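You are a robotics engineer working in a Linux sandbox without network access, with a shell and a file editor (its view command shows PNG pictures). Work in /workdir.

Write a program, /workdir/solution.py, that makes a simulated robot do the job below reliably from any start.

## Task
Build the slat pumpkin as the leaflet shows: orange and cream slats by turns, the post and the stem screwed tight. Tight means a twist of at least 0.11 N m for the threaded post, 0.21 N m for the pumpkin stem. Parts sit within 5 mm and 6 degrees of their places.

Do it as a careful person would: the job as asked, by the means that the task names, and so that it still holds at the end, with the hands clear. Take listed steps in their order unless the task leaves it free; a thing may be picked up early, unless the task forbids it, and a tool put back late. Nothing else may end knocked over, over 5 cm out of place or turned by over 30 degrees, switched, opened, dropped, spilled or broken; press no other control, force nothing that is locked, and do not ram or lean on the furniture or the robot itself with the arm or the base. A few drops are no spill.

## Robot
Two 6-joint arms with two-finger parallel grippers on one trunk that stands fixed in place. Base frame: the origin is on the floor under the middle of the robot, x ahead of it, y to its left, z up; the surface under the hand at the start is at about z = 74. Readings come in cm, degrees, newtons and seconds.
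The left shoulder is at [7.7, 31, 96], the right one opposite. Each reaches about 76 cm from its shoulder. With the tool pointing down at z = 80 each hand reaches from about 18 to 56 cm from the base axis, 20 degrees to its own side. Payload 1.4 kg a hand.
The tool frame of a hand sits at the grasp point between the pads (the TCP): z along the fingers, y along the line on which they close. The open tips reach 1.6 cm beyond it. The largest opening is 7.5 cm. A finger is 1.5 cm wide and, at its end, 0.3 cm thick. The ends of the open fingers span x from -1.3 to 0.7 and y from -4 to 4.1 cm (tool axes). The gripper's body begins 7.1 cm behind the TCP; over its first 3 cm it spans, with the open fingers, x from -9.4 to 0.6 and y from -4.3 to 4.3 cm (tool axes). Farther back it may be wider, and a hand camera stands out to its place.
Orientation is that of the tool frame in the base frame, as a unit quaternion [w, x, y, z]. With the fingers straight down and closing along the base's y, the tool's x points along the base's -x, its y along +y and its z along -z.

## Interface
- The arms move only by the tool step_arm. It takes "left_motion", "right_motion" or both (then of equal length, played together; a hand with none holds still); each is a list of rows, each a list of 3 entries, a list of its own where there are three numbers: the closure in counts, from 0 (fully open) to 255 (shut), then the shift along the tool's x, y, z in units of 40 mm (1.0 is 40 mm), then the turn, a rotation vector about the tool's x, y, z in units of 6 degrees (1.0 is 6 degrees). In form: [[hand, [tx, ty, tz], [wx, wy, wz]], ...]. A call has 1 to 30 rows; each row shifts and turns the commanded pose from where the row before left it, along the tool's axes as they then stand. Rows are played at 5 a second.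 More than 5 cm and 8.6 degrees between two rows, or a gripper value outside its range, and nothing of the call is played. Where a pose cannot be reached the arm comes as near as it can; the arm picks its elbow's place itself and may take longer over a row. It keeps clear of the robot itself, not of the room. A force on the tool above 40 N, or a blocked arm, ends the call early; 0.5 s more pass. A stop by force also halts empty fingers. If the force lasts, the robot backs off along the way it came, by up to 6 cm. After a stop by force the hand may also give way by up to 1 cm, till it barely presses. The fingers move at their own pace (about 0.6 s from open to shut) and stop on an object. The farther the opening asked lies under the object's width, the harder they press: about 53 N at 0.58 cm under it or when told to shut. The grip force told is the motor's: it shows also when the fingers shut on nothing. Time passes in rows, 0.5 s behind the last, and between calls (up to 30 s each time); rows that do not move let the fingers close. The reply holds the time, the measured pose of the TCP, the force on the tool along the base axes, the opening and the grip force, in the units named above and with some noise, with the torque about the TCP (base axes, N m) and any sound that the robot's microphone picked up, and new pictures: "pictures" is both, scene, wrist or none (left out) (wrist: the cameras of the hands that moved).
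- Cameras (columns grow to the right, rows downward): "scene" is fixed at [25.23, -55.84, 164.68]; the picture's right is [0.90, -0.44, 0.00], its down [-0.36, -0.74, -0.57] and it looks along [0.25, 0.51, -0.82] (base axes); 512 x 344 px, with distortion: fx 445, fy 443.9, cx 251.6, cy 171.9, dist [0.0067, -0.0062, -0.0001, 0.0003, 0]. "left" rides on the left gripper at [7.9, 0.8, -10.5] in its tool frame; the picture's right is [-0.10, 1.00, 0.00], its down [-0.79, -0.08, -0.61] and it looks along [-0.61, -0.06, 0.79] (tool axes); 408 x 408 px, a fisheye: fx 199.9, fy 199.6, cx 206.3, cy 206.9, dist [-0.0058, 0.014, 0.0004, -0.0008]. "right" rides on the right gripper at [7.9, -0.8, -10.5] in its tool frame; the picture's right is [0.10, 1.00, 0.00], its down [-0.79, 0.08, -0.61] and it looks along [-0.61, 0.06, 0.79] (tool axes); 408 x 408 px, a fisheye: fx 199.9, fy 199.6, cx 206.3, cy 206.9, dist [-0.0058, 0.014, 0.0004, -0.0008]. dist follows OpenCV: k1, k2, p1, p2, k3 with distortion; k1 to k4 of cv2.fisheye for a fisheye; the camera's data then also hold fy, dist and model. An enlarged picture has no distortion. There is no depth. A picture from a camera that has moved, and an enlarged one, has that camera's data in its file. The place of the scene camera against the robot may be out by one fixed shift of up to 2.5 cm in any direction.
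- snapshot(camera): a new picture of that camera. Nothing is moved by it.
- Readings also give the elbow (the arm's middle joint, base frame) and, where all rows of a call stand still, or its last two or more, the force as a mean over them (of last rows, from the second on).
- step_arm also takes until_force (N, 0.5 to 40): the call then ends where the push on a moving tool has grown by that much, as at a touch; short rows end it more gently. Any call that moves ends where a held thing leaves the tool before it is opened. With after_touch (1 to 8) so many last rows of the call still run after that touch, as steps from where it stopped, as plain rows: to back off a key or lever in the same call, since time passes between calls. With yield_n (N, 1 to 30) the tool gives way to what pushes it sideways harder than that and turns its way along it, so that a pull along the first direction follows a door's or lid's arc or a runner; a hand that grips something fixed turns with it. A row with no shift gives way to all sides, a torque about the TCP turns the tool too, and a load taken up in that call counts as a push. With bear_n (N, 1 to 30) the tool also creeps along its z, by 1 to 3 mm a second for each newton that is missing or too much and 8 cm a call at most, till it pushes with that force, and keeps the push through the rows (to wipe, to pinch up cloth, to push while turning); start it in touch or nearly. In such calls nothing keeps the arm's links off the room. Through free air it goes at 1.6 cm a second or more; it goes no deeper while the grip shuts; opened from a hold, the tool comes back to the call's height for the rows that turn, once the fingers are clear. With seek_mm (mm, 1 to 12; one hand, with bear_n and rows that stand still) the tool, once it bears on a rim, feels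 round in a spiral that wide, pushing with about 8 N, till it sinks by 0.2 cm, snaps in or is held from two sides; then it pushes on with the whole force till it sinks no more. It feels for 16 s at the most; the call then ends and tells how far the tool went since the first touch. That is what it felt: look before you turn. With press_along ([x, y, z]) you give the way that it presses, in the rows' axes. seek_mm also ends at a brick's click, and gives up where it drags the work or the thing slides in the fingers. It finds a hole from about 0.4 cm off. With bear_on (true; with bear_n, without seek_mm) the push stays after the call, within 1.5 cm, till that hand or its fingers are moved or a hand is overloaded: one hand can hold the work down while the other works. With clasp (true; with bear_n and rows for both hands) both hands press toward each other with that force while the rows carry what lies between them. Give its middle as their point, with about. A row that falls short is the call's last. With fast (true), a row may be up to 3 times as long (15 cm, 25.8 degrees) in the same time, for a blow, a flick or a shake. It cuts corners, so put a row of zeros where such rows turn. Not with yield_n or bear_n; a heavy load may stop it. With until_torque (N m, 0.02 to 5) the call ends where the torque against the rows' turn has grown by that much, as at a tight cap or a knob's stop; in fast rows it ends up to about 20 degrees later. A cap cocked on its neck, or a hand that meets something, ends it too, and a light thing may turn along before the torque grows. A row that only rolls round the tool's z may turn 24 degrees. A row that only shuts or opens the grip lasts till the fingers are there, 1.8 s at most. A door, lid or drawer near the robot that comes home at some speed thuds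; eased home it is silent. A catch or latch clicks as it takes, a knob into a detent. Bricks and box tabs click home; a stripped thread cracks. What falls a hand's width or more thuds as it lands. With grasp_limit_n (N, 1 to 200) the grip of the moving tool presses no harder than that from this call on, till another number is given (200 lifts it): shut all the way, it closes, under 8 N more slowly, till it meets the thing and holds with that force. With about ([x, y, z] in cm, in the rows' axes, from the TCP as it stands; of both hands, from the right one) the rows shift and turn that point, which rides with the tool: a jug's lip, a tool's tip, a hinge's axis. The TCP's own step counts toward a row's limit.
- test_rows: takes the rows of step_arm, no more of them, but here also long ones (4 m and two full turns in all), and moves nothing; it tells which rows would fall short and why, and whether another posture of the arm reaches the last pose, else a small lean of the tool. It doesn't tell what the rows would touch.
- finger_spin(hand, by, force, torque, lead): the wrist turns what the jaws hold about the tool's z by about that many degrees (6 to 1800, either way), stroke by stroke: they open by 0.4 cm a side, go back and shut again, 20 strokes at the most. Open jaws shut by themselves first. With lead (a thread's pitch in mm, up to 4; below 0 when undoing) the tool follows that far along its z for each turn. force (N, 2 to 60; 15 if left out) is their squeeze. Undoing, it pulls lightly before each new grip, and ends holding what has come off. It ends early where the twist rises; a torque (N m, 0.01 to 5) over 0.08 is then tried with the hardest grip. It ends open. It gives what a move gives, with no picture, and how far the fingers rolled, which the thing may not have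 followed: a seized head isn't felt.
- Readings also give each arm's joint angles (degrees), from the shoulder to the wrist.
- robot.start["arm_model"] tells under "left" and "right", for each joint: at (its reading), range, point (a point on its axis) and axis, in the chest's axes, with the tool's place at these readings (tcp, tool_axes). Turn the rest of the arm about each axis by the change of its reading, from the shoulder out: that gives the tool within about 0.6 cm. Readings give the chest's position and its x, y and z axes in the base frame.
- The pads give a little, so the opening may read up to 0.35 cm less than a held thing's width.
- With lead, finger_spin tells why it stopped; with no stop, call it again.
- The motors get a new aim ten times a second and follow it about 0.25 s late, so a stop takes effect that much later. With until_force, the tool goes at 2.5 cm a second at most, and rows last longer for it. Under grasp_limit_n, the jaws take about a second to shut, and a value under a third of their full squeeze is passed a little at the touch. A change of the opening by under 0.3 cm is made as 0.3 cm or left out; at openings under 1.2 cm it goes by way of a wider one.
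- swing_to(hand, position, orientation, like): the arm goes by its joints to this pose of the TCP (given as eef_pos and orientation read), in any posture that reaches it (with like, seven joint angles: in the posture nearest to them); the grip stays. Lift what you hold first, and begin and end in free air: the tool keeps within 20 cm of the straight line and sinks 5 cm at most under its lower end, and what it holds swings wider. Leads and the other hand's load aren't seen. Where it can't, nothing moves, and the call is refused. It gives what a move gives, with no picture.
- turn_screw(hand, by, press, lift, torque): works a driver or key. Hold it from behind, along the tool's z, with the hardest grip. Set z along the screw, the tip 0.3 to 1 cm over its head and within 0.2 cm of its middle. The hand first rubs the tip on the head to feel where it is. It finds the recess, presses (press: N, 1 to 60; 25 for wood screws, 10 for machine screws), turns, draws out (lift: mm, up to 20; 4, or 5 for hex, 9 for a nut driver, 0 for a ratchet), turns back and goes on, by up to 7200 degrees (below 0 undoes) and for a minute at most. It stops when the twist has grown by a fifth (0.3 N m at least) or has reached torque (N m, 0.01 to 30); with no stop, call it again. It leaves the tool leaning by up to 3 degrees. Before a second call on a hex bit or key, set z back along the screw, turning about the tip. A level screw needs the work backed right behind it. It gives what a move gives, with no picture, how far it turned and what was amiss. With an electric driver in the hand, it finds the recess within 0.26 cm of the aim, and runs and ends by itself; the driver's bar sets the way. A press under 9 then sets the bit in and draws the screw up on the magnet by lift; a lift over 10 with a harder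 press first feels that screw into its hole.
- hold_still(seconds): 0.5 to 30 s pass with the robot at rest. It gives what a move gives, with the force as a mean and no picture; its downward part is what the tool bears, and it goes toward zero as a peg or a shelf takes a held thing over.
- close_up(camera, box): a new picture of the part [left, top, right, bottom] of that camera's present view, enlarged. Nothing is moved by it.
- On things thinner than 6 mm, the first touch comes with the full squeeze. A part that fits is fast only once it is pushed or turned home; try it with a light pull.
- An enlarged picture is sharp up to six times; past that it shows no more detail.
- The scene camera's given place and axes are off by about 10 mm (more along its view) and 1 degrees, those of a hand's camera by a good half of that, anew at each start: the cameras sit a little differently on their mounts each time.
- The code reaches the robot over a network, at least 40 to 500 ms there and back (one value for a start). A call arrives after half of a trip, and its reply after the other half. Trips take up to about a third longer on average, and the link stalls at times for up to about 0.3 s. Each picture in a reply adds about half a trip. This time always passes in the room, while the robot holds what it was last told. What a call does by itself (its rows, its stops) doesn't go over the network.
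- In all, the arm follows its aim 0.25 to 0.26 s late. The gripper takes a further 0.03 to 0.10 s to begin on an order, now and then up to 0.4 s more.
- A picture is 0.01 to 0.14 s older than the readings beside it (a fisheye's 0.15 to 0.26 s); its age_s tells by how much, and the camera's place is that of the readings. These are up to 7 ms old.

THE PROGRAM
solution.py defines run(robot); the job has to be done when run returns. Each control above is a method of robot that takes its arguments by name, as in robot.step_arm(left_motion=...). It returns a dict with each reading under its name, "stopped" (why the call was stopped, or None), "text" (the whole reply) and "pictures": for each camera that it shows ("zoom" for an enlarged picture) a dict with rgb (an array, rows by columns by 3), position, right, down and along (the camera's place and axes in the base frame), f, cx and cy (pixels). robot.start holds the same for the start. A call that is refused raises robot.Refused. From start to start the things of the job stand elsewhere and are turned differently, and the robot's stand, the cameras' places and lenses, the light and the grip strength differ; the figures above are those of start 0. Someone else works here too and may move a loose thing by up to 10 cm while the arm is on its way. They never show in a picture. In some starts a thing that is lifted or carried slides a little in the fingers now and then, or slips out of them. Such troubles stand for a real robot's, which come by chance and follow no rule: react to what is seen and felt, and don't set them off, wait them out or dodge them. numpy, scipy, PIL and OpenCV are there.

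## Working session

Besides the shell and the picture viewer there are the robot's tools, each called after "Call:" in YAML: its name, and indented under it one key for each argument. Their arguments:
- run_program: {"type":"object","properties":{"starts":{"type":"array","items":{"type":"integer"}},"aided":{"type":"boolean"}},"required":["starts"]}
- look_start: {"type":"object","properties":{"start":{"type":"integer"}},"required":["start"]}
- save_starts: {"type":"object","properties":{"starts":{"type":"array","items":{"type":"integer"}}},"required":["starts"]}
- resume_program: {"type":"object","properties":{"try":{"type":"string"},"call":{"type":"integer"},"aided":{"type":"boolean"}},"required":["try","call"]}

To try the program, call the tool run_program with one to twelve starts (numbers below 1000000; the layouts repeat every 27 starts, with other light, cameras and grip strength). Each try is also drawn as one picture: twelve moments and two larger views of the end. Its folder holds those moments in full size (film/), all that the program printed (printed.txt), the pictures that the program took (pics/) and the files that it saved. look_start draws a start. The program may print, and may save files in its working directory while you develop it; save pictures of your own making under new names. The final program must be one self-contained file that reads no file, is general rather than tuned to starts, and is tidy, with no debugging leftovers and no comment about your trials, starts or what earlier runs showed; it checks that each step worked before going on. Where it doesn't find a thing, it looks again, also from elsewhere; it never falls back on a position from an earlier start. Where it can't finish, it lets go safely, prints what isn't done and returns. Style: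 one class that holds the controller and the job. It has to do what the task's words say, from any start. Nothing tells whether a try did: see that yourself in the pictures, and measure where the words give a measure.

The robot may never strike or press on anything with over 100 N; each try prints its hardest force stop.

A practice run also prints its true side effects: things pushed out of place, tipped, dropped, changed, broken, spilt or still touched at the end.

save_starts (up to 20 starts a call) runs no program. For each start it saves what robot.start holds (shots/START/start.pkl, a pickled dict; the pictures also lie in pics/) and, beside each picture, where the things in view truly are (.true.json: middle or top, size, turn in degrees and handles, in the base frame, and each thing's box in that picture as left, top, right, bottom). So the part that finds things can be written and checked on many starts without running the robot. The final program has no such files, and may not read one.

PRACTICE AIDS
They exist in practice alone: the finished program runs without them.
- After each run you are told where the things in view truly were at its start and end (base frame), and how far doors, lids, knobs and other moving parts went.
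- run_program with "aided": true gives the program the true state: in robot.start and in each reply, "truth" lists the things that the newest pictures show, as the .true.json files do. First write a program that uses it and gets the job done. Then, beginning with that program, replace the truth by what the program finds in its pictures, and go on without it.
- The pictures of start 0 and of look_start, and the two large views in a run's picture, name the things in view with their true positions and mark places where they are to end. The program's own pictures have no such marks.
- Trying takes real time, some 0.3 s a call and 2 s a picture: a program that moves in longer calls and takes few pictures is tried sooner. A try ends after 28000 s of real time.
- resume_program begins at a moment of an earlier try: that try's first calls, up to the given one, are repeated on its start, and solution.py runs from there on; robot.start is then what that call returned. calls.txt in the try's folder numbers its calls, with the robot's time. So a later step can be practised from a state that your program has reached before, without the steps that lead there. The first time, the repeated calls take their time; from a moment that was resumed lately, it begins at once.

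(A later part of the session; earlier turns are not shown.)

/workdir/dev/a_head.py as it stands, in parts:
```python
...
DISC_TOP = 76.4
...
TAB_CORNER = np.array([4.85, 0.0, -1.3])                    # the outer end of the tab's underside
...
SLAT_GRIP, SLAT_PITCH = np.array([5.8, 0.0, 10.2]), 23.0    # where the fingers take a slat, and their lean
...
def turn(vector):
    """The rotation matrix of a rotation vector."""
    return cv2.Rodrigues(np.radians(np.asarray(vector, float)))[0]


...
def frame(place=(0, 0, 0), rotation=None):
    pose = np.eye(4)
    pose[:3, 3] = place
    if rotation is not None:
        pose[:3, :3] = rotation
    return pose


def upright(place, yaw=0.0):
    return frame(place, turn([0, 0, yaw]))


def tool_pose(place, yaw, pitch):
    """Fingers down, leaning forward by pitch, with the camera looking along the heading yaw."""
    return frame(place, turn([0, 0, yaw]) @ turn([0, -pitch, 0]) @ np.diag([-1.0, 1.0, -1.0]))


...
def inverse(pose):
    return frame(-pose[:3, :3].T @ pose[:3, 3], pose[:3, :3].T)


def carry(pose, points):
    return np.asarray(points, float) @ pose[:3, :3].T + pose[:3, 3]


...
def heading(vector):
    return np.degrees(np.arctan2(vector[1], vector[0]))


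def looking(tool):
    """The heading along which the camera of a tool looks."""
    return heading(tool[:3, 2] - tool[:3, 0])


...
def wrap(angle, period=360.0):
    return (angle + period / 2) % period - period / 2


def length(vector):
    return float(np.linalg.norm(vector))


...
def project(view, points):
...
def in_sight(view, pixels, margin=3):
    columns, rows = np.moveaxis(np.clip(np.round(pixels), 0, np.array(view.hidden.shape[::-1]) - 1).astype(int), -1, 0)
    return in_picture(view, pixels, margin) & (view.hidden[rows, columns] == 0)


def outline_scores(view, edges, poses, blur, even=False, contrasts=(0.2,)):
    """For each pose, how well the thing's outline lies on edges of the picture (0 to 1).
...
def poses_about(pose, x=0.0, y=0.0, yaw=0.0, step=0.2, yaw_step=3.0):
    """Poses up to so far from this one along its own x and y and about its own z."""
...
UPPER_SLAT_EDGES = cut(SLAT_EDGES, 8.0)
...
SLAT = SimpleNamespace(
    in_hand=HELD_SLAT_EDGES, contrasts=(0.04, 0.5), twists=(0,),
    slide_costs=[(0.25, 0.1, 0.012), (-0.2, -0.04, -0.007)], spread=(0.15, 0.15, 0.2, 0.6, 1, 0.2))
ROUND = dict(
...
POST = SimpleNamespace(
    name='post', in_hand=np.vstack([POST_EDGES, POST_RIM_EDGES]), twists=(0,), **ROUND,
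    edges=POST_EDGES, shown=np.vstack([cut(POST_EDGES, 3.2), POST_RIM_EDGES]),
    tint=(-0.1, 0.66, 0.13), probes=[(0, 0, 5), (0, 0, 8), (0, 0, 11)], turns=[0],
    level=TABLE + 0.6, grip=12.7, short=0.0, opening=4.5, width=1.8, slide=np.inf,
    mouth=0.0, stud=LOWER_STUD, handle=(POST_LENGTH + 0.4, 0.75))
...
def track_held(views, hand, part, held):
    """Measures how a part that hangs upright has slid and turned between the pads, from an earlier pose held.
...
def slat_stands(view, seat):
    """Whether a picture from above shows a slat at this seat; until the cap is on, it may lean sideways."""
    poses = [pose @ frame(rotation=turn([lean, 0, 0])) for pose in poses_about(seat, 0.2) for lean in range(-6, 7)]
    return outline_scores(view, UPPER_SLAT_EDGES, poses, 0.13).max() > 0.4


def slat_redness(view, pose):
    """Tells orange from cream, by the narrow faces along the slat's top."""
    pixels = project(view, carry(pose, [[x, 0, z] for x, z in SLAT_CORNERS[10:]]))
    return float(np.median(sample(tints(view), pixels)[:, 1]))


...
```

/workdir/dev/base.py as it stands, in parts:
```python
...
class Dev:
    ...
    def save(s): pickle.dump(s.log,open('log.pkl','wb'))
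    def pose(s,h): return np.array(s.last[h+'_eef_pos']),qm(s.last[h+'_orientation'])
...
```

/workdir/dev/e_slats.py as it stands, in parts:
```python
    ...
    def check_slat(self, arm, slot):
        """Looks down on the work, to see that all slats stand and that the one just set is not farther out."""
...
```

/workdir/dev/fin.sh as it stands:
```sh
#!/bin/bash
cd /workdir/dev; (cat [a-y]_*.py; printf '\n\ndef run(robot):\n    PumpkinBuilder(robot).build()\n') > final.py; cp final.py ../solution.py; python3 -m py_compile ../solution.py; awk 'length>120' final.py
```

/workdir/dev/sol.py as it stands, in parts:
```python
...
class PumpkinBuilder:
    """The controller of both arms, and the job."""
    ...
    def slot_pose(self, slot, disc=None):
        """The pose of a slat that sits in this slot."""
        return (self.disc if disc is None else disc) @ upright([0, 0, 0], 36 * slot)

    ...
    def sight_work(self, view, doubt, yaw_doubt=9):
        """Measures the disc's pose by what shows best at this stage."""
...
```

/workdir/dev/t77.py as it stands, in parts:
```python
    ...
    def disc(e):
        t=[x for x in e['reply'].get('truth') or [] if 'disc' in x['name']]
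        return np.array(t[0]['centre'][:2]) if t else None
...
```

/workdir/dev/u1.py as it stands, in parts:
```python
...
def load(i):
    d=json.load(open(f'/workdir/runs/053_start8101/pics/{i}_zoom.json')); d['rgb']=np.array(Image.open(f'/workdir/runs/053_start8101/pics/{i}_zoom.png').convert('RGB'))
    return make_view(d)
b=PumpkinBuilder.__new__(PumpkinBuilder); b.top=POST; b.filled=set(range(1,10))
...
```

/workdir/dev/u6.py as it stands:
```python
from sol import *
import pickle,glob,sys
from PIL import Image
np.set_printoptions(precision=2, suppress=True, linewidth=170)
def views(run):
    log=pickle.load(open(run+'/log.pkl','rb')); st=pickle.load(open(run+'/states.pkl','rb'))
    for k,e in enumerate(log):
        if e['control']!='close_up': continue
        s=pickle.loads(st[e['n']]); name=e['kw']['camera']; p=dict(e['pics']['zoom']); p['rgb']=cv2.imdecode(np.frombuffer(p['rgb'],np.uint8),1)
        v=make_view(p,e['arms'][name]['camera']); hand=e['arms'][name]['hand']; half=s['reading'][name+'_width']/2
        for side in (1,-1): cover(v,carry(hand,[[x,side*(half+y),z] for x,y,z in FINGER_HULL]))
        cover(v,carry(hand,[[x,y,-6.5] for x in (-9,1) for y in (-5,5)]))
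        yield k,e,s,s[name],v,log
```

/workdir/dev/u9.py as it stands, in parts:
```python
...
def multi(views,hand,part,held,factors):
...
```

```bash
cd /workdir/dev; cat > u13.py <<'E'
from u9 import *
F=[(1,1,1),(0.55,0.5,0.55),(1,0,1),(0.6,0,1),(0.7,0.3,1),(0.6,-0.3,1),(0.75,0.5,0.75)]
if sys.argv[1]=='0':
  out=[]
  for run,ns in (('044_start112',(440,471,497)),('045_start94',(353,372,396)),('044_start94',(643,668))):
    last=[]
    for k,e,s,arm,v,log in views('/workdir/runs/'+run):
        last.append(v)
        if e['n'] in ns:
            a=last[-2]; a.hidden[:]=0; v.hidden[:]=0; a.pose=v.pose; hand=e['arms'][arm.name]['hand']
            print(run,e['n'],multi([a,v],hand,SLAT,e['held0'],F).round(1).tolist())
            if '112' in run: out+=[w.rgb.astype(np.uint8)[30:400,130:280] for w in (a,v)]
  Image.fromarray(np.hstack(out)).resize((1500,617)).save('/workdir/m1.png')
else:
  exec(open('u1.py').read().split('out=[]')[0]); mount=np.load('/tmp/mount.npy'); g0=inverse(tool_pose(SLAT_GRIP,0,SLAT_PITCH))
  for i,j in ((799,801),(811,813)):
    a,v=load(i),load(j); a.pose=v.pose
    for dx in (0,0.25,-0.25): print(i,dx,multi([a,v],v.pose@inverse(mount),SLAT,g0@frame([dx,0,0]),F).round(1).tolist())
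E
export OMP_NUM_THREADS=1; python3 u13.py 0 > /tmp/a & python3 u13.py 1; wait; cat /tmp/a
```

```text
799 0 [[0.3, 0.0], [1.2, -2.2], [1.2, -2.2], [1.2, -2.2], [1.2, -2.2], [1.2, -2.2], [1.2, -2.2]]
799 0.25 [[0.0, -0.0], [1.0, -2.4], [1.0, -2.5], [1.0, -2.4], [1.0, -2.4], [1.0, -2.4], [1.0, -2.5]]
799 -0.25 [[0.5, 0.2], [1.4, -2.1], [1.4, -2.1], [1.4, -2.1], [1.4, -2.1], [1.4, -2.1], [1.4, -2.1]]
811 0 [[1.2, -2.3], [1.2, -2.3], [1.2, -2.4], [1.2, -2.4], [1.2, -2.4], [1.2, -2.3], [1.2, -2.3]]
811 0.25 [[0.2, -0.5], [1.0, -2.6], [1.0, -2.6], [1.0, -2.6], [1.0, -2.6], [1.0, -2.6], [1.0, -2.6]]
811 -0.25 [[1.4, -2.1], [1.4, -2.1], [1.4, -2.1], [1.4, -2.2], [1.4, -2.2], [1.6, -2.5], [1.4, -2.1]]
044_start112 440 [[3.0, -2.4], [3.0, -2.4], [3.0, -2.4], [3.0, -2.4], [3.0, -2.4], [3.0, -2.4], [3.0, -2.4]]
044_start112 471 [[1.9, -2.8], [0.1, 0.2], [1.9, -2.8], [1.9, -2.8], [1.9, -2.8], [1.9, -2.8], [1.9, -2.8]]
044_start112 497 [[0.3, -2.0], [4.8, -0.5], [0.3, -2.0], [0.3, -2.0], [0.3, -2.0], [0.6, -2.6], [0.3, -2.0]]
045_start94 353 [[2.3, -2.1], [2.3, -2.1], [2.3, -2.1], [2.3, -2.1], [2.3, -2.1], [2.3, -2.1], [2.3, -2.1]]
045_start94 372 [[2.1, -1.8], [2.0, -1.6], [2.1, -1.8], [2.0, -1.6], [2.0, -1.6], [2.0, -1.6], [2.0, -1.6]]
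045_start94 396 [[1.9, -1.6], [1.9, -1.6], [1.9, -1.6], [1.9, -1.6], [1.9, -1.6], [1.9, -1.6], [1.9, -1.6]]
044_start94 643 [[0.4, -1.2], [0.5, -1.0], [0.7, -1.8], [0.7, -1.7], [0.4, -1.2], [0.7, -1.7], [0.4, -1.2]]
044_start94 668 [[1.2, -1.4], [1.2, -1.4], [1.2, -1.4], [1.2, -1.4], [1.2, -1.4], [1.2, -1.4], [1.2, -1.4]]
```

View /workdir/m1.png

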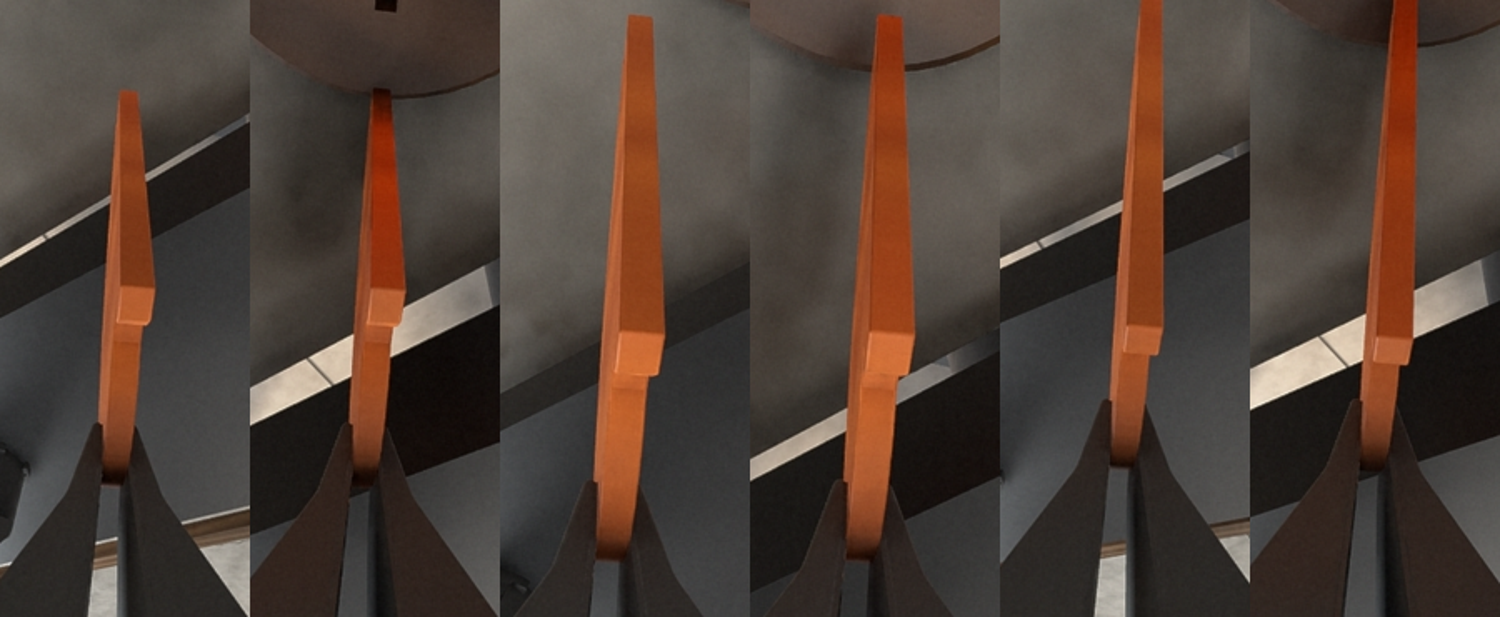

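```bash
cd /workdir/dev; sed -i 's/slide_costs=\[(0.25, 0.1, 0.012), (-0.2, -0.04, -0.007)\]/slide_costs=[(0.18, 0.1, 0.012), (-0.14, -0.012, -0.007)]/' a_head.py; ./fin.sh; cat [a-y]_*.py > sol.py; diff ../dev_bak_053/final.py final.py; cat > u14.py <<'E'
exec(open('u1.py').read().split('out=[]')[0])
for i in (823,810,777):
    b.disc=upright([29.5,0.94,DISC_TOP],-77); v=load(i)
    try: p=b.sight_work(v,2.0); print(i,p[:3,3],[int(slat_stands(v,b.slot_pose(s,p))) for s in range(10)])
    except LookupError as e: print(i,e,b.disc[:3,3])
b.filled=set(range(10)); b.disc=upright([29,0.5,DISC_TOP],-96); v=load(877); p=b.sight_work(v,3.0,18); print(877,p[:3,3],[int(slat_stands(v,b.slot_pose(s,p))) for s in range(10)])
mount=np.load('/tmp/mount.npy'); g0=inverse(tool_pose(SLAT_GRIP,0,SLAT_PITCH))
for i,j in ((738,740),(799,801),(811,813)):
    a,v=load(i),load(j); a.pose=v.pose
    for dx in (0,0.25): g=g0@frame([dx,0,0]); print(i,carry(inverse(g)@track_held([a,v],v.pose@inverse(mount),SLAT,g),TAB_CORNER)-TAB_CORNER)
E
python3 u14.py; python3 -m pyflakes final.py 2>&1 | head; mkdir -p ../dev_bak_054; cp [a-f]_*.py final.py ../dev_bak_054/; cmp final.py ../solution.py
```

```text
495a496
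> UPPER_SLAT_EDGES = cut(SLAT_EDGES, 8.0)
503c504
<     slide_costs=[(0.25, 0.1, 0.012), (-0.2, -0.04, -0.007)], spread=(0.15, 0.15, 0.2, 0.6, 1, 0.2))
---
>     slide_costs=[(0.18, 0.1, 0.012), (-0.14, -0.012, -0.007)], spread=(0.15, 0.15, 0.2, 0.6, 1, 0.2))
592a594,599
> def slat_stands(view, seat):
>     """Whether a picture from above shows a slat at this seat; until the cap is on, it may lean sideways."""
>     poses = [pose @ frame(rotation=turn([lean, 0, 0])) for pose in poses_about(seat, 0.2) for lean in range(-6, 7)]
>     return outline_scores(view, UPPER_SLAT_EDGES, poses, 0.13).max() > 0.4
> 
> 
1108c1115,1116
<         pose = self.sight_top(view, doubt, yaw_doubt) if len(self.filled) > 3 else None
---
>         crowded, last, hidden = len(self.filled) > 3, self.disc, view.hidden.copy()
>         pose = self.sight_top(view, doubt, yaw_doubt) if crowded else None
1110a1119,1122
>             view.hidden = hidden
>             if crowded and pose is not None:    # a few slots are easily mistaken; the slats have to bear them out
>                 if outline_scores(view, in_slots(UPPER_SLAT_EDGES, self.filled), [pose], 0.15)[0] < 0.2:
>                     self.disc, pose = last, None
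1128c1140
<                            in_slots(cut(SLAT_EDGES, 8.0)[::2], self.filled)])
---
>                            in_slots(UPPER_SLAT_EDGES[::2], self.filled)])
1685c1697,1698
<         """Looks down on the slat just set, to see that it stands in its slot and not farther out."""
---
>         """Looks down on the work, to see that all slats stand and that the one just set is not farther out."""
>         unseen = set(self.filled)
1689,1691c1702,1704
<             fingers = view.hidden.copy()
<             seat = self.slot_pose(slot, self.sight_work(view, 3.0))
<             view.hidden = fingers
---
>             disc = self.sight_work(view, 3.0)
>             unseen = {other for other in unseen if not slat_stands(view, self.slot_pose(other, disc))}
>             seat = self.slot_pose(slot, disc)
1696c1709
<             if scores[0] > max(0.28, scores[1] - 0.12):
---
>             if not unseen and scores[0] > max(0.28, scores[1] - 0.12):
823 the disc is not where it was [29.5   0.94 76.4 ]
810 [29.66  1.08 76.62] [0, 1, 1, 1, 1, 1, 1, 1, 1, 1]
777 [29.52  0.9  76.41] [0, 1, 1, 0, 0, 0, 0, 1, 1, 1]
877 [28.52  1.6  76.42] [0, 1, 1, 1, 1, 1, 1, 1, 1, 1]
738 [ 0.02  0.04 -0.06]
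738 [-0.23  0.04 -0.07]
799 [ 1.17  0.04 -2.25]
799 [ 0.96  0.04 -2.44]
811 [ 1.18 -0.02 -2.37]
811 [ 0.98 -0.02 -2.55]
python3.13: No module named pyflakes
```

```bash
cd /workdir/dev; python3 - <<'E'
a=open('a_head.py').read()
old=a[a.index('def slat_stands'):a.index('def slat_redness')]
new='''def slat_missing(view, seat):
    """Whether a picture from above shows this seat empty. Until the cap is on, a slat may lean sideways."""
    poses = [pose @ frame(rotation=turn([lean, 0, 0])) for pose in poses_about(seat, 0.2) for lean in range(-6, 7)]
    shown = in_sight(view, project(view, carry(seat, UPPER_SLAT_EDGES[:, 0]))).mean()
    return shown > 0.6 and outline_scores(view, UPPER_SLAT_EDGES, poses, 0.13).max() < 0.4


'''
open('a_head.py','w').write(a.replace(old,new))
e=open('e_slats.py').read()
e=e.replace("unseen = set(self.filled)","missing = set(self.filled)").replace("unseen = {other for other in unseen if not slat_stands(view, self.slot_pose(other, disc))}","missing = {other for other in missing if slat_missing(view, self.slot_pose(other, disc))}").replace("if not unseen and","if not missing and")
open('e_slats.py','w').write(e)
E
./fin.sh; cat [a-y]_*.py > sol.py; grep -n "unseen\|slat_stands" final.py; cat > u15.py <<'E'
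from u6 import *
import json
# run the real check_slat on logged check pictures, with the motion stubbed out
n=0
for run in ('045_start121','047_start54024'):
  for k,e,s,arm,v,log in views('/workdir/runs/'+run):
    if 'fit' not in e or e['fit'][1] is None or s['top'] is None or s['top'].name!='post' or not s['filled']: continue
    if v.pose[2,3]<105 or length(e['fit'][1][:3,3]-s['disc'][:3,3])>4 or arm.load is not None or s['next_slot'] is not None: continue
    b=PumpkinBuilder.__new__(PumpkinBuilder); b.top=POST; b.filled=set(s['filled']); b.disc=s['disc']
    b.travel=lambda *a:None; b.within_reach=lambda *a:None; b.close_up=lambda *a:v
    slot=min(b.filled,key=lambda sl:abs(wrap(heading(b.slot_pose(sl)[:3,0])-looking(e['arms'][arm.name]['hand']))))
    b.check_slat(arm,slot); n+=1
print(n,'passed')
exec(open('u1.py').read().split('out=[]')[0])
b.filled=set(range(10)); b.disc=upright([28.5,1.5,DISC_TOP],-100); b.travel=lambda *a:None; b.within_reach=lambda *a:None; b.close_up=lambda *a:load(877)
try: b.check_slat(None,1); print('877 passed')
except RuntimeError as x: print('877:',x)
E
python3 u15.py; cp [a-f]_*.py final.py ../dev_bak_054/; cmp final.py ../solution.py
```

```text
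20 passed
877: a slat does not stand in its slot
```

Call:
run_program:
  starts: [8101,10800,10802,10808,10812,10814,10815,10817,10818,10822,10825,10826]

```text
start 8101: the program ran to its end; ended at 1612 s after 1016 calls; force stops 0; side effects: none; picture: runs/054_start8101/film.png
truly, at the start (base frame, cm): slotted disc middle [57.4, 0.0, 75.8], turned 2.0 degrees; orange pumpkin slat middle [50.5, 33.7, 81.7], turned 0.0 degrees; cream pumpkin slat middle [50.5, 29.6, 81.7], turned 0.0 degrees; orange pumpkin slat middle [50.5, -21.4, 81.7], turned 0.0 degrees; cream pumpkin slat middle [50.5, 21.4, 81.7], turned 0.0 degrees; orange pumpkin slat middle [50.5, 25.5, 81.7], turned 0.0 degrees; cream pumpkin slat middle [50.5, -17.3, 81.7], turned 0.0 degrees; orange pumpkin slat middle [50.5, 17.3, 81.7], turned 0.0 degrees; cream pumpkin slat middle [50.5, -33.7, 81.7], turned 0.0 degrees; orange pumpkin slat middle [50.5, -29.6, 81.7], turned 0.0 degrees; cream pumpkin slat middle [50.5, -25.5, 81.7], turned 0.0 degrees; leaf cap middle [63.7, -14.1, 75.1], turned -9.0 degrees; threaded post middle [62.5, 20.0, 82.2], turned -90.0 degrees; pumpkin stem middle [69.3, 2.8, 76.4], turned -97.0 degrees; cone pick middle [22.5, -66.5, 78.1], turned -90.0 degrees; rose pick middle [30.8, -66.4, 77.0], turned -90.0 degrees
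truly, at the end (base frame, cm): slotted disc middle [28.7, 1.4, 75.8], turned 38.0 degrees; orange pumpkin slat middle [33.1, -1.5, 82.1], turned -34.0 degrees; cream pumpkin slat middle [24.6, -1.8, 82.1], turned -142.0 degrees; orange pumpkin slat middle [32.8, 4.6, 82.1], turned 39.0 degrees; cream pumpkin slat middle [24.4, 4.3, 82.1], turned 146.0 degrees; orange pumpkin slat middle [27.3, -3.6, 82.1], turned -106.0 degrees; cream pumpkin slat middle [30.5, -3.5, 82.1], turned -69.0 degrees; orange pumpkin slat middle [23.5, 1.2, 82.1], turned -177.0 degrees; cream pumpkin slat middle [30.1, 6.4, 82.1], turned 74.0 degrees; orange pumpkin slat middle [26.9, 6.3, 82.1], turned 110.0 degrees; cream pumpkin slat middle [33.9, 1.6, 82.1], turned 2.0 degrees; leaf cap middle [28.7, 1.5, 89.5], turned -34.0 degrees; threaded post middle [28.7, 1.4, 84.1], turned -38.0 degrees; pumpkin stem middle [28.7, 1.4, 93.0], turned -163.0 degrees; bow tie joiner middle [45.5, 46.9, 75.6], turned -90.0 degrees; bow tie joiner middle [45.5, 53.3, 75.6], turned -90.0 degrees
The pumpkin is built.

start 10800: the program ran to its end; ended at 1400 s after 860 calls; force stops 0; side effects: none; picture: runs/054_start10800/film.png
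truly, at the start (base frame, cm): slotted disc middle [55.1, 7.0, 75.8], turned -20.0 degrees; orange pumpkin slat middle [50.5, 38.7, 81.7], turned 0.0 degrees; cream pumpkin slat middle [50.5, 34.6, 81.7], turned 0.0 degrees; orange pumpkin slat middle [50.5, -16.4, 81.7], turned 0.0 degrees; cream pumpkin slat middle [50.5, 26.4, 81.7], turned 0.0 degrees; orange pumpkin slat middle [50.5, 30.5, 81.7], turned 0.0 degrees; cream pumpkin slat middle [50.5, -12.3, 81.7], turned 0.0 degrees; orange pumpkin slat middle [50.5, 22.3, 81.7], turned 0.0 degrees; cream pumpkin slat middle [50.5, -28.7, 81.7], turned 0.0 degrees; orange pumpkin slat middle [50.5, -24.6, 81.7], turned 0.0 degrees; cream pumpkin slat middle [50.5, -20.5, 81.7], turned 0.0 degrees; leaf cap middle [54.0, -35.3, 75.1], turned -166.0 degrees; threaded post middle [62.5, 25.0, 82.2], turned -90.0 degrees; pumpkin stem middle [68.1, 14.3, 76.4], turned -114.0 degrees; cone pick middle [22.5, -61.5, 78.1], turned -90.0 degrees; rose pick middle [30.8, -61.4, 77.0], turned -90.0 degrees
truly, at the end (base frame, cm): slotted disc middle [28.9, 1.1, 75.8], turned 95.0 degrees; orange pumpkin slat middle [26.2, -3.3, 82.1], turned -121.0 degrees; cream pumpkin slat middle [24.1, -0.9, 82.1], turned -157.0 degrees; orange pumpkin slat middle [32.3, -2.8, 82.1], turned -49.0 degrees; cream pumpkin slat middle [25.5, 5.1, 82.1], turned 132.0 degrees; orange pumpkin slat middle [23.8, 2.3, 82.1], turned 167.0 degrees; cream pumpkin slat middle [29.4, -4.1, 82.1], turned -84.0 degrees; orange pumpkin slat middle [28.4, 6.3, 82.1], turned 95.0 degrees; cream pumpkin slat middle [31.6, 5.6, 82.1], turned 59.0 degrees; orange pumpkin slat middle [33.7, 3.2, 82.1], turned 23.0 degrees; cream pumpkin slat middle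 [34.0, -0.1, 82.1], turned -13.0 degrees; leaf cap middle [28.9, 1.1, 89.5], turned 132.0 degrees; threaded post middle [28.9, 1.1, 84.1], turned 31.0 degrees; pumpkin stem middle [28.9, 1.1, 93.0], turned 161.0 degrees; cone pick middle [22.5, -61.5, 78.1], turned -90.0 degrees; rose pick middle [30.8, -61.4, 77.0], turned -90.0 degrees
The pumpkin is built.

start 10802: the program ran to its end; ended at 1731 s after 983 calls; force stops 0; side effects: none; picture: runs/054_start10802/film.png
truly, at the start (base frame, cm): slotted disc middle [50.6, 9.3, 75.8], turned -134.0 degrees; orange pumpkin slat middle [50.5, 38.7, 81.7], turned 0.0 degrees; cream pumpkin slat middle [50.5, 34.6, 81.7], turned 0.0 degrees; orange pumpkin slat middle [50.5, -16.4, 81.7], turned 0.0 degrees; cream pumpkin slat middle [50.5, 26.4, 81.7], turned 0.0 degrees; orange pumpkin slat middle [50.5, 30.5, 81.7], turned 0.0 degrees; cream pumpkin slat middle [50.5, -12.3, 81.7], turned 0.0 degrees; orange pumpkin slat middle [50.5, 22.3, 81.7], turned 0.0 degrees; cream pumpkin slat middle [50.5, -28.7, 81.7], turned 0.0 degrees; orange pumpkin slat middle [50.5, -24.6, 81.7], turned 0.0 degrees; cream pumpkin slat middle [50.5, -20.5, 81.7], turned 0.0 degrees; leaf cap middle [64.0, -19.6, 75.1], turned 155.0 degrees; threaded post middle [62.5, 25.0, 82.2], turned -90.0 degrees; pumpkin stem middle [65.7, 10.0, 76.4], turned -102.0 degrees; cone pick middle [22.5, -61.5, 78.1], turned -90.0 degrees; rose pick middle [30.8, -61.4, 77.0], turned -90.0 degrees
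truly, at the end (base frame, cm): slotted disc middle [28.6, 1.3, 75.8], turned -120.0 degrees; orange pumpkin slat middle [32.1, -2.5, 82.1], turned -47.0 degrees; cream pumpkin slat middle [23.8, -0.8, 82.1], turned -156.0 degrees; orange pumpkin slat middle [33.3, 3.5, 82.1], turned 25.0 degrees; cream pumpkin slat middle [25.1, 5.2, 82.1], turned 132.0 degrees; orange pumpkin slat middle [26.0, -3.2, 82.1], turned -119.0 degrees; cream pumpkin slat middle [29.2, -3.8, 82.1], turned -83.0 degrees; orange pumpkin slat middle [23.5, 2.4, 82.1], turned 169.0 degrees; cream pumpkin slat middle [31.2, 5.8, 82.1], turned 60.0 degrees; orange pumpkin slat middle [28.0, 6.5, 82.1], turned 96.0 degrees; cream pumpkin slat middle [33.7, 0.3, 82.1], turned -12.0 degrees; leaf cap middle [28.6, 1.4, 89.5], turned 131.0 degrees; threaded post middle [28.6, 1.3, 84.1], turned -71.0 degrees; pumpkin stem middle [28.6, 1.3, 93.0], turned 162.0 degrees; cone pick middle [22.5, -61.5, 78.1], turned -90.0 degrees; rose pick middle [30.8, -61.4, 77.0], turned -90.0 degrees
The pumpkin is built.

start 10808: the program ran to its end; ended at 1471 s after 859 calls; force stops 0; side effects: none; picture: runs/054_start10808/film.png
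truly, at the start (base frame, cm): slotted disc middle [42.5, 11.7, 75.8], turned -76.0 degrees; orange pumpkin slat middle [50.5, 38.7, 81.7], turned 0.0 degrees; cream pumpkin slat middle [50.5, 34.6, 81.7], turned 0.0 degrees; orange pumpkin slat middle [50.5, -16.4, 81.7], turned 0.0 degrees; cream pumpkin slat middle [50.5, 26.4, 81.7], turned 0.0 degrees; orange pumpkin slat middle [50.5, 30.5, 81.7], turned 0.0 degrees; cream pumpkin slat middle [50.5, -12.3, 81.7], turned 0.0 degrees; orange pumpkin slat middle [50.5, 22.3, 81.7], turned 0.0 degrees; cream pumpkin slat middle [50.5, -28.7, 81.7], turned 0.0 degrees; orange pumpkin slat middle [50.5, -24.6, 81.7], turned 0.0 degrees; cream pumpkin slat middle [50.5, -20.5, 81.7], turned 0.0 degrees; leaf cap middle [66.8, -24.7, 75.1], turned 96.0 degrees; threaded post middle [62.5, 25.0, 82.2], turned -90.0 degrees; pumpkin stem middle [57.3, -1.2, 76.4], turned -130.0 degrees; cone pick middle [22.5, -61.5, 78.1], turned -90.0 degrees; rose pick middle [30.8, -61.4, 77.0], turned -90.0 degrees
truly, at the end (base frame, cm): slotted disc middle [27.3, -0.7, 75.8], turned 126.0 degrees; orange pumpkin slat middle [30.3, -4.9, 82.1], turned -54.0 degrees; cream pumpkin slat middle [22.3, -2.3, 82.1], turned -162.0 degrees; orange pumpkin slat middle [32.2, 0.9, 82.1], turned 19.0 degrees; cream pumpkin slat middle [24.2, 3.5, 82.1], turned 126.0 degrees; orange pumpkin slat middle [24.2, -4.9, 82.1], turned -126.0 degrees; cream pumpkin slat middle [27.3, -5.9, 82.1], turned -90.0 degrees; orange pumpkin slat middle [22.3, 0.9, 82.1], turned 162.0 degrees; cream pumpkin slat middle [30.3, 3.5, 82.1], turned 54.0 degrees; orange pumpkin slat middle [27.3, 4.5, 82.1], turned 91.0 degrees; cream pumpkin slat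 middle [32.2, -2.3, 82.1], turned -18.0 degrees; leaf cap middle [27.2, -0.7, 89.5], turned 125.0 degrees; threaded post middle [27.3, -0.7, 84.1], turned 122.0 degrees; pumpkin stem middle [27.3, -0.7, 93.0], turned -158.0 degrees; cone pick middle [22.5, -61.5, 78.1], turned -90.0 degrees; rose pick middle [30.8, -61.4, 77.0], turned -90.0 degrees
The pumpkin is built.

start 10812: the program ran to its end; ended at 1582 s after 866 calls; force stops 0; side effects: none; picture: runs/054_start10812/film.png
truly, at the start (base frame, cm): slotted disc middle [46.5, 8.1, 75.8], turned -18.0 degrees; orange pumpkin slat middle [50.5, 38.7, 81.7], turned 0.0 degrees; cream pumpkin slat middle [50.5, 34.6, 81.7], turned 0.0 degrees; orange pumpkin slat middle [50.5, -16.4, 81.7], turned 0.0 degrees; cream pumpkin slat middle [50.5, 26.4, 81.7], turned 0.0 degrees; orange pumpkin slat middle [50.5, 30.5, 81.7], turned 0.0 degrees; cream pumpkin slat middle [50.5, -12.3, 81.7], turned 0.0 degrees; orange pumpkin slat middle [50.5, 22.3, 81.7], turned 0.0 degrees; cream pumpkin slat middle [50.5, -28.7, 81.7], turned 0.0 degrees; orange pumpkin slat middle [50.5, -24.6, 81.7], turned 0.0 degrees; cream pumpkin slat middle [50.5, -20.5, 81.7], turned 0.0 degrees; leaf cap middle [63.2, -3.1, 75.1], turned 117.0 degrees; threaded post middle [62.5, 25.0, 82.2], turned -90.0 degrees; pumpkin stem middle [63.3, 14.4, 76.4], turned 31.0 degrees; cone pick middle [22.5, -61.5, 78.1], turned -90.0 degrees; rose pick middle [30.8, -61.4, 77.0], turned -90.0 degrees
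truly, at the end (base frame, cm): slotted disc middle [29.0, 1.3, 75.8], turned -83.0 degrees; orange pumpkin slat middle [26.5, -3.3, 82.1], turned -118.0 degrees; cream pumpkin slat middle [24.3, -0.9, 82.1], turned -155.0 degrees; orange pumpkin slat middle [32.6, -2.5, 82.1], turned -46.0 degrees; cream pumpkin slat middle [25.4, 5.1, 82.1], turned 134.0 degrees; orange pumpkin slat middle [23.9, 2.3, 82.1], turned 170.0 degrees; cream pumpkin slat middle [29.7, -3.8, 82.1], turned -82.0 degrees; orange pumpkin slat middle [28.3, 6.5, 82.1], turned 98.0 degrees; cream pumpkin slat middle [31.5, 5.9, 82.1], turned 61.0 degrees; orange pumpkin slat middle [33.7, 3.6, 82.1], turned 25.0 degrees; cream pumpkin slat middle [34.1, 0.4, 82.1], turned -10.0 degrees; leaf cap middle [29.0, 1.3, 89.5], turned 61.0 degrees; threaded post middle [29.0, 1.3, 84.1], turned -148.0 degrees; pumpkin stem middle [29.0, 1.3, 93.0], turned -53.0 degrees; cone pick middle [22.5, -61.5, 78.1], turned -90.0 degrees; rose pick middle [30.8, -61.4, 77.0], turned -90.0 degrees
The pumpkin is built.

start 10814: the program ran to its end; ended at 1475 s after 839 calls; force stops 0; side effects: none; picture: runs/054_start10814/film.png
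truly, at the start (base frame, cm): slotted disc middle [47.8, 2.8, 75.8], turned 150.0 degrees; orange pumpkin slat middle [50.5, 33.7, 81.7], turned 0.0 degrees; cream pumpkin slat middle [50.5, 29.6, 81.7], turned 0.0 degrees; orange pumpkin slat middle [50.5, -21.4, 81.7], turned 0.0 degrees; cream pumpkin slat middle [50.5, 21.4, 81.7], turned 0.0 degrees; orange pumpkin slat middle [50.5, 25.5, 81.7], turned 0.0 degrees; cream pumpkin slat middle [50.5, -17.3, 81.7], turned 0.0 degrees; orange pumpkin slat middle [50.5, 17.3, 81.7], turned 0.0 degrees; cream pumpkin slat middle [50.5, -33.7, 81.7], turned 0.0 degrees; orange pumpkin slat middle [50.5, -29.6, 81.7], turned 0.0 degrees; cream pumpkin slat middle [50.5, -25.5, 81.7], turned 0.0 degrees; leaf cap middle [64.9, -25.2, 75.1], turned -125.0 degrees; threaded post middle [62.5, 20.0, 82.2], turned -90.0 degrees; pumpkin stem middle [61.4, 3.0, 76.4], turned 11.0 degrees; cone pick middle [22.5, -66.5, 78.1], turned -90.0 degrees; rose pick middle [30.8, -66.4, 77.0], turned -90.0 degrees
truly, at the end (base frame, cm): slotted disc middle [28.6, 1.5, 75.8], turned 168.0 degrees; orange pumpkin slat middle [32.1, -2.4, 82.1], turned -48.0 degrees; cream pumpkin slat middle [23.8, -0.7, 82.1], turned -155.0 degrees; orange pumpkin slat middle [33.3, 3.6, 82.1], turned 24.0 degrees; cream pumpkin slat middle [25.1, 5.3, 82.1], turned 133.0 degrees; orange pumpkin slat middle [26.0, -3.1, 82.1], turned -120.0 degrees; cream pumpkin slat middle [29.1, -3.7, 82.1], turned -84.0 degrees; orange pumpkin slat middle [23.5, 2.5, 82.1], turned 168.0 degrees; cream pumpkin slat middle [31.2, 6.0, 82.1], turned 60.0 degrees; orange pumpkin slat middle [28.0, 6.6, 82.1], turned 97.0 degrees; cream pumpkin slat middle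 [33.7, 0.4, 82.1], turned -12.0 degrees; leaf cap middle [28.6, 1.5, 89.5], turned 167.0 degrees; threaded post middle [28.6, 1.5, 84.1], turned -60.0 degrees; pumpkin stem middle [28.6, 1.5, 93.0], turned -68.0 degrees; bow tie joiner middle [45.5, 46.9, 75.6], turned -90.0 degrees; bow tie joiner middle [45.5, 53.3, 75.6], turned -90.0 degrees
The pumpkin is built.

start 10815: the program ran to its end; ended at 1540 s after 954 calls; force stops 0; side effects: none; picture: runs/054_start10815/film.png
truly, at the start (base frame, cm): slotted disc middle [53.7, -7.7, 75.8], turned 84.0 degrees; orange pumpkin slat middle [50.5, 28.7, 81.7], turned 0.0 degrees; cream pumpkin slat middle [50.5, 24.6, 81.7], turned 0.0 degrees; orange pumpkin slat middle [50.5, -26.4, 81.7], turned 0.0 degrees; cream pumpkin slat middle [50.5, 16.4, 81.7], turned 0.0 degrees; orange pumpkin slat middle [50.5, 20.5, 81.7], turned 0.0 degrees; cream pumpkin slat middle [50.5, -22.3, 81.7], turned 0.0 degrees; orange pumpkin slat middle [50.5, 12.3, 81.7], turned 0.0 degrees; cream pumpkin slat middle [50.5, -38.7, 81.7], turned 0.0 degrees; orange pumpkin slat middle [50.5, -34.6, 81.7], turned 0.0 degrees; cream pumpkin slat middle [50.5, -30.5, 81.7], turned 0.0 degrees; leaf cap middle [63.6, -28.1, 75.1], turned 55.0 degrees; threaded post middle [62.5, 15.0, 82.2], turned -90.0 degrees; pumpkin stem middle [56.7, 5.4, 76.4], turned 34.0 degrees; bow tie joiner middle [45.5, 41.9, 75.6], turned -90.0 degrees; cone pick middle [22.5, -71.5, 78.1], turned -90.0 degrees
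truly, at the end (base frame, cm): slotted disc middle [28.8, 1.5, 75.8], turned 103.0 degrees; orange pumpkin slat middle [32.7, -1.9, 82.1], turned -40.0 degrees; cream pumpkin slat middle [24.3, -1.2, 82.1], turned -149.0 degrees; orange pumpkin slat middle [33.2, 4.2, 82.1], turned 32.0 degrees; cream pumpkin slat middle [24.8, 4.9, 82.1], turned 140.0 degrees; orange pumpkin slat middle [26.8, -3.3, 82.1], turned -112.0 degrees; cream pumpkin slat middle [30.0, -3.5, 82.1], turned -76.0 degrees; orange pumpkin slat middle [23.6, 1.9, 82.1], turned 176.0 degrees; cream pumpkin slat middle [30.8, 6.3, 82.1], turned 67.0 degrees; orange pumpkin slat middle [27.6, 6.6, 82.1], turned 103.0 degrees; cream pumpkin slat middle [34.0, 1.1, 82.1], turned -4.0 degrees; leaf cap middle [28.8, 1.5, 89.5], turned -5.0 degrees; threaded post middle [28.8, 1.5, 84.1], turned -53.0 degrees; pumpkin stem middle [28.8, 1.5, 93.0], turned -37.0 degrees; bow tie joiner middle [45.5, 41.9, 75.6], turned -90.0 degrees; bow tie joiner middle [45.5, 48.3, 75.6], turned -90.0 degrees
The pumpkin is built.

start 10817: the program ran to its end; ended at 1501 s after 851 calls; force stops 0; side effects: none; picture: runs/054_start10817/film.png
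truly, at the start (base frame, cm): slotted disc middle [55.1, 4.9, 75.8], turned 91.0 degrees; orange pumpkin slat middle [50.5, 38.7, 81.7], turned 0.0 degrees; cream pumpkin slat middle [50.5, 34.6, 81.7], turned 0.0 degrees; orange pumpkin slat middle [50.5, -16.4, 81.7], turned 0.0 degrees; cream pumpkin slat middle [50.5, 26.4, 81.7], turned 0.0 degrees; orange pumpkin slat middle [50.5, 30.5, 81.7], turned 0.0 degrees; cream pumpkin slat middle [50.5, -12.3, 81.7], turned 0.0 degrees; orange pumpkin slat middle [50.5, 22.3, 81.7], turned 0.0 degrees; cream pumpkin slat middle [50.5, -28.7, 81.7], turned 0.0 degrees; orange pumpkin slat middle [50.5, -24.6, 81.7], turned 0.0 degrees; cream pumpkin slat middle [50.5, -20.5, 81.7], turned 0.0 degrees; leaf cap middle [63.3, -22.3, 75.1], turned 100.0 degrees; threaded post middle [62.5, 25.0, 82.2], turned -90.0 degrees; pumpkin stem middle [55.9, 17.9, 76.4], turned 76.0 degrees; cone pick middle [22.5, -61.5, 78.1], turned -90.0 degrees; rose pick middle [30.8, -61.4, 77.0], turned -90.0 degrees
truly, at the end (base frame, cm): slotted disc middle [28.8, 1.2, 75.8], turned 28.0 degrees; orange pumpkin slat middle [26.5, -3.5, 82.1], turned -116.0 degrees; cream pumpkin slat middle [24.2, -1.2, 82.1], turned -152.0 degrees; orange pumpkin slat middle [32.5, -2.4, 82.1], turned -43.0 degrees; cream pumpkin slat middle [25.0, 4.8, 82.1], turned 137.0 degrees; orange pumpkin slat middle [23.6, 1.9, 82.1], turned 172.0 degrees; cream pumpkin slat middle [29.7, -3.9, 82.1], turned -79.0 degrees; orange pumpkin slat middle [27.8, 6.3, 82.1], turned 101.0 degrees; cream pumpkin slat middle [31.0, 5.9, 82.1], turned 64.0 degrees; orange pumpkin slat middle [33.3, 3.7, 82.1], turned 28.0 degrees; cream pumpkin slat middle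 [33.9, 0.5, 82.1], turned -7.0 degrees; leaf cap middle [28.8, 1.2, 89.5], turned 135.0 degrees; threaded post middle [28.8, 1.2, 84.1], turned -146.0 degrees; pumpkin stem middle [28.8, 1.2, 93.0], turned -11.0 degrees; cone pick middle [22.5, -61.5, 78.1], turned -90.0 degrees; rose pick middle [30.8, -61.4, 77.0], turned -90.0 degrees
The pumpkin is built.

start 10818: the program ran to its end; ended at 1718 s after 856 calls; force stops 0; side effects: none; picture: runs/054_start10818/film.png
truly, at the start (base frame, cm): slotted disc middle [45.8, 3.8, 75.8], turned 55.0 degrees; orange pumpkin slat middle [50.5, 38.7, 81.7], turned 0.0 degrees; cream pumpkin slat middle [50.5, 34.6, 81.7], turned 0.0 degrees; orange pumpkin slat middle [50.5, -16.4, 81.7], turned 0.0 degrees; cream pumpkin slat middle [50.5, 26.4, 81.7], turned 0.0 degrees; orange pumpkin slat middle [50.5, 30.5, 81.7], turned 0.0 degrees; cream pumpkin slat middle [50.5, -12.3, 81.7], turned 0.0 degrees; orange pumpkin slat middle [50.5, 22.3, 81.7], turned 0.0 degrees; cream pumpkin slat middle [50.5, -28.7, 81.7], turned 0.0 degrees; orange pumpkin slat middle [50.5, -24.6, 81.7], turned 0.0 degrees; cream pumpkin slat middle [50.5, -20.5, 81.7], turned 0.0 degrees; leaf cap middle [63.8, -17.7, 75.1], turned -46.0 degrees; threaded post middle [62.5, 25.0, 82.2], turned -90.0 degrees; pumpkin stem middle [63.1, 4.0, 76.4], turned -26.0 degrees; cone pick middle [22.5, -61.5, 78.1], turned -90.0 degrees; rose pick middle [30.8, -61.4, 77.0], turned -90.0 degrees
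truly, at the end (base frame, cm): slotted disc middle [28.0, 0.5, 75.8], turned 69.0 degrees; orange pumpkin slat middle [32.0, -2.8, 82.1], turned -39.0 degrees; cream pumpkin slat middle [23.6, -2.4, 82.1], turned -147.0 degrees; orange pumpkin slat middle [32.3, 3.3, 82.1], turned 34.0 degrees; cream pumpkin slat middle [23.9, 3.8, 82.1], turned 142.0 degrees; orange pumpkin slat middle [26.1, -4.4, 82.1], turned -111.0 degrees; cream pumpkin slat middle [29.3, -4.5, 82.1], turned -75.0 degrees; orange pumpkin slat middle [22.8, 0.7, 82.1], turned 177.0 degrees; cream pumpkin slat middle [29.8, 5.4, 82.1], turned 70.0 degrees; orange pumpkin slat middle [26.6, 5.5, 82.1], turned 105.0 degrees; cream pumpkin slat middle [33.2, 0.2, 82.1], turned -2.0 degrees; leaf cap middle [28.0, 0.5, 89.5], turned -41.0 degrees; threaded post middle [28.0, 0.5, 84.1], turned -66.0 degrees; pumpkin stem middle [28.0, 0.5, 93.0], turned -92.0 degrees; cone pick middle [22.5, -61.5, 78.1], turned -90.0 degrees; rose pick middle [30.8, -61.4, 77.0], turned -90.0 degrees
The pumpkin is built.

start 10822: the program ran to its end; ended at 1539 s after 865 calls; force stops 0; side effects: none; picture: runs/054_start10822/film.png
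truly, at the start (base frame, cm): slotted disc middle [55.7, -1.5, 75.8], turned -104.0 degrees; orange pumpkin slat middle [50.5, 33.7, 81.7], turned 0.0 degrees; cream pumpkin slat middle [50.5, 29.6, 81.7], turned 0.0 degrees; orange pumpkin slat middle [50.5, -21.4, 81.7], turned 0.0 degrees; cream pumpkin slat middle [50.5, 21.4, 81.7], turned 0.0 degrees; orange pumpkin slat middle [50.5, 25.5, 81.7], turned 0.0 degrees; cream pumpkin slat middle [50.5, -17.3, 81.7], turned 0.0 degrees; orange pumpkin slat middle [50.5, 17.3, 81.7], turned 0.0 degrees; cream pumpkin slat middle [50.5, -33.7, 81.7], turned 0.0 degrees; orange pumpkin slat middle [50.5, -29.6, 81.7], turned 0.0 degrees; cream pumpkin slat middle [50.5, -25.5, 81.7], turned 0.0 degrees; leaf cap middle [64.0, -21.1, 75.1], turned -164.0 degrees; threaded post middle [62.5, 20.0, 82.2], turned -90.0 degrees; pumpkin stem middle [56.8, 12.2, 76.4], turned -54.0 degrees; cone pick middle [22.5, -66.5, 78.1], turned -90.0 degrees; rose pick middle [30.8, -66.4, 77.0], turned -90.0 degrees
truly, at the end (base frame, cm): slotted disc middle [28.5, 1.0, 75.8], turned -73.0 degrees; orange pumpkin slat middle [32.7, -2.1, 82.1], turned -37.0 degrees; cream pumpkin slat middle [24.3, -2.0, 82.1], turned -145.0 degrees; orange pumpkin slat middle [32.8, 4.0, 82.1], turned 36.0 degrees; cream pumpkin slat middle [24.4, 4.2, 82.1], turned 144.0 degrees; orange pumpkin slat middle [26.8, -3.9, 82.1], turned -109.0 degrees; cream pumpkin slat middle [30.1, -3.9, 82.1], turned -73.0 degrees; orange pumpkin slat middle [23.3, 1.1, 82.1], turned 180.0 degrees; cream pumpkin slat middle [30.2, 6.0, 82.1], turned 71.0 degrees; orange pumpkin slat middle [27.0, 6.0, 82.1], turned 108.0 degrees; cream pumpkin slat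 middle [33.7, 1.0, 82.1], turned -1.0 degrees; leaf cap middle [28.5, 1.1, 89.5], turned 178.0 degrees; threaded post middle [28.5, 1.0, 84.1], turned -46.0 degrees; pumpkin stem middle [28.5, 1.0, 93.0], turned -127.0 degrees; bow tie joiner middle [45.5, 46.9, 75.6], turned -90.0 degrees; bow tie joiner middle [45.5, 53.3, 75.6], turned -90.0 degrees
The pumpkin is built.

start 10825: the program ran to its end; ended at 1439 s after 827 calls; force stops 0; side effects: none; picture: runs/054_start10825/film.png
truly, at the start (base frame, cm): slotted disc middle [59.1, -10.3, 75.8], turned 95.0 degrees; orange pumpkin slat middle [50.5, 28.7, 81.7], turned 0.0 degrees; cream pumpkin slat middle [50.5, 24.6, 81.7], turned 0.0 degrees; orange pumpkin slat middle [50.5, -26.4, 81.7], turned 0.0 degrees; cream pumpkin slat middle [50.5, 16.4, 81.7], turned 0.0 degrees; orange pumpkin slat middle [50.5, 20.5, 81.7], turned 0.0 degrees; cream pumpkin slat middle [50.5, -22.3, 81.7], turned 0.0 degrees; orange pumpkin slat middle [50.5, 12.3, 81.7], turned 0.0 degrees; cream pumpkin slat middle [50.5, -38.7, 81.7], turned 0.0 degrees; orange pumpkin slat middle [50.5, -34.6, 81.7], turned 0.0 degrees; cream pumpkin slat middle [50.5, -30.5, 81.7], turned 0.0 degrees; leaf cap middle [63.4, -26.9, 75.1], turned 152.0 degrees; threaded post middle [62.5, 15.0, 82.2], turned -90.0 degrees; pumpkin stem middle [65.0, 1.9, 76.4], turned -104.0 degrees; cone pick middle [22.5, -71.5, 78.1], turned -90.0 degrees; rose pick middle [30.8, -71.4, 77.0], turned -90.0 degrees
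truly, at the end (base frame, cm): slotted disc middle [28.5, 1.1, 75.8], turned -78.0 degrees; orange pumpkin slat middle [32.4, -2.3, 82.1], turned -42.0 degrees; cream pumpkin slat middle [24.0, -1.5, 82.1], turned -150.0 degrees; orange pumpkin slat middle [33.0, 3.8, 82.1], turned 31.0 degrees; cream pumpkin slat middle [24.6, 4.6, 82.1], turned 139.0 degrees; orange pumpkin slat middle [26.4, -3.7, 82.1], turned -113.0 degrees; cream pumpkin slat middle [29.7, -3.9, 82.1], turned -77.0 degrees; orange pumpkin slat middle [23.3, 1.6, 82.1], turned 175.0 degrees; cream pumpkin slat middle [30.6, 5.9, 82.1], turned 66.0 degrees; orange pumpkin slat middle [27.4, 6.2, 82.1], turned 103.0 degrees; cream pumpkin slat middle [33.7, 0.6, 82.1], turned -5.0 degrees; leaf cap middle [28.6, 1.2, 89.5], turned 135.0 degrees; threaded post middle [28.5, 1.1, 84.1], turned 116.0 degrees; pumpkin stem middle [28.5, 1.1, 93.0], turned 179.0 degrees; bow tie joiner middle [45.5, 41.9, 75.6], turned -90.0 degrees; bow tie joiner middle [45.5, 48.3, 75.6], turned -90.0 degrees
The pumpkin is built.

start 10826: the program ran to its end; ended at 1593 s after 940 calls; force stops 0; side effects: none; picture: runs/054_start10826/film.png
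truly, at the start (base frame, cm): slotted disc middle [45.8, 3.0, 75.8], turned -136.0 degrees; orange pumpkin slat middle [50.5, 38.7, 81.7], turned 0.0 degrees; cream pumpkin slat middle [50.5, 34.6, 81.7], turned 0.0 degrees; orange pumpkin slat middle [50.5, -16.4, 81.7], turned 0.0 degrees; cream pumpkin slat middle [50.5, 26.4, 81.7], turned 0.0 degrees; orange pumpkin slat middle [50.5, 30.5, 81.7], turned 0.0 degrees; cream pumpkin slat middle [50.5, -12.3, 81.7], turned 0.0 degrees; orange pumpkin slat middle [50.5, 22.3, 81.7], turned 0.0 degrees; cream pumpkin slat middle [50.5, -28.7, 81.7], turned 0.0 degrees; orange pumpkin slat middle [50.5, -24.6, 81.7], turned 0.0 degrees; cream pumpkin slat middle [50.5, -20.5, 81.7], turned 0.0 degrees; leaf cap middle [65.9, -1.7, 75.1], turned 93.0 degrees; threaded post middle [62.5, 25.0, 82.2], turned -90.0 degrees; pumpkin stem middle [62.9, 14.9, 76.4], turned -73.0 degrees; cone pick middle [22.5, -61.5, 78.1], turned -90.0 degrees; rose pick middle [30.8, -61.4, 77.0], turned -90.0 degrees
truly, at the end (base frame, cm): slotted disc middle [28.6, 1.1, 75.8], turned -119.0 degrees; orange pumpkin slat middle [32.2, -2.7, 82.1], turned -47.0 degrees; cream pumpkin slat middle [23.9, -1.1, 82.1], turned -155.0 degrees; orange pumpkin slat middle [33.3, 3.3, 82.1], turned 25.0 degrees; cream pumpkin slat middle [25.0, 4.9, 82.1], turned 134.0 degrees; orange pumpkin slat middle [26.1, -3.5, 82.1], turned -119.0 degrees; cream pumpkin slat middle [29.3, -4.1, 82.1], turned -83.0 degrees; orange pumpkin slat middle [23.5, 2.1, 82.1], turned 170.0 degrees; cream pumpkin slat middle [31.1, 5.7, 82.1], turned 61.0 degrees; orange pumpkin slat middle [27.9, 6.3, 82.1], turned 97.0 degrees; cream pumpkin slat middle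 [33.7, 0.1, 82.1], turned -11.0 degrees; leaf cap middle [28.6, 1.1, 89.5], turned 24.0 degrees; threaded post middle [28.6, 1.1, 84.1], turned -64.0 degrees; pumpkin stem middle [28.6, 1.1, 93.0], turned -162.0 degrees; cone pick middle [22.5, -61.5, 78.1], turned -90.0 degrees; rose pick middle [30.8, -61.4, 77.0], turned -90.0 degrees
The pumpkin is built.
```

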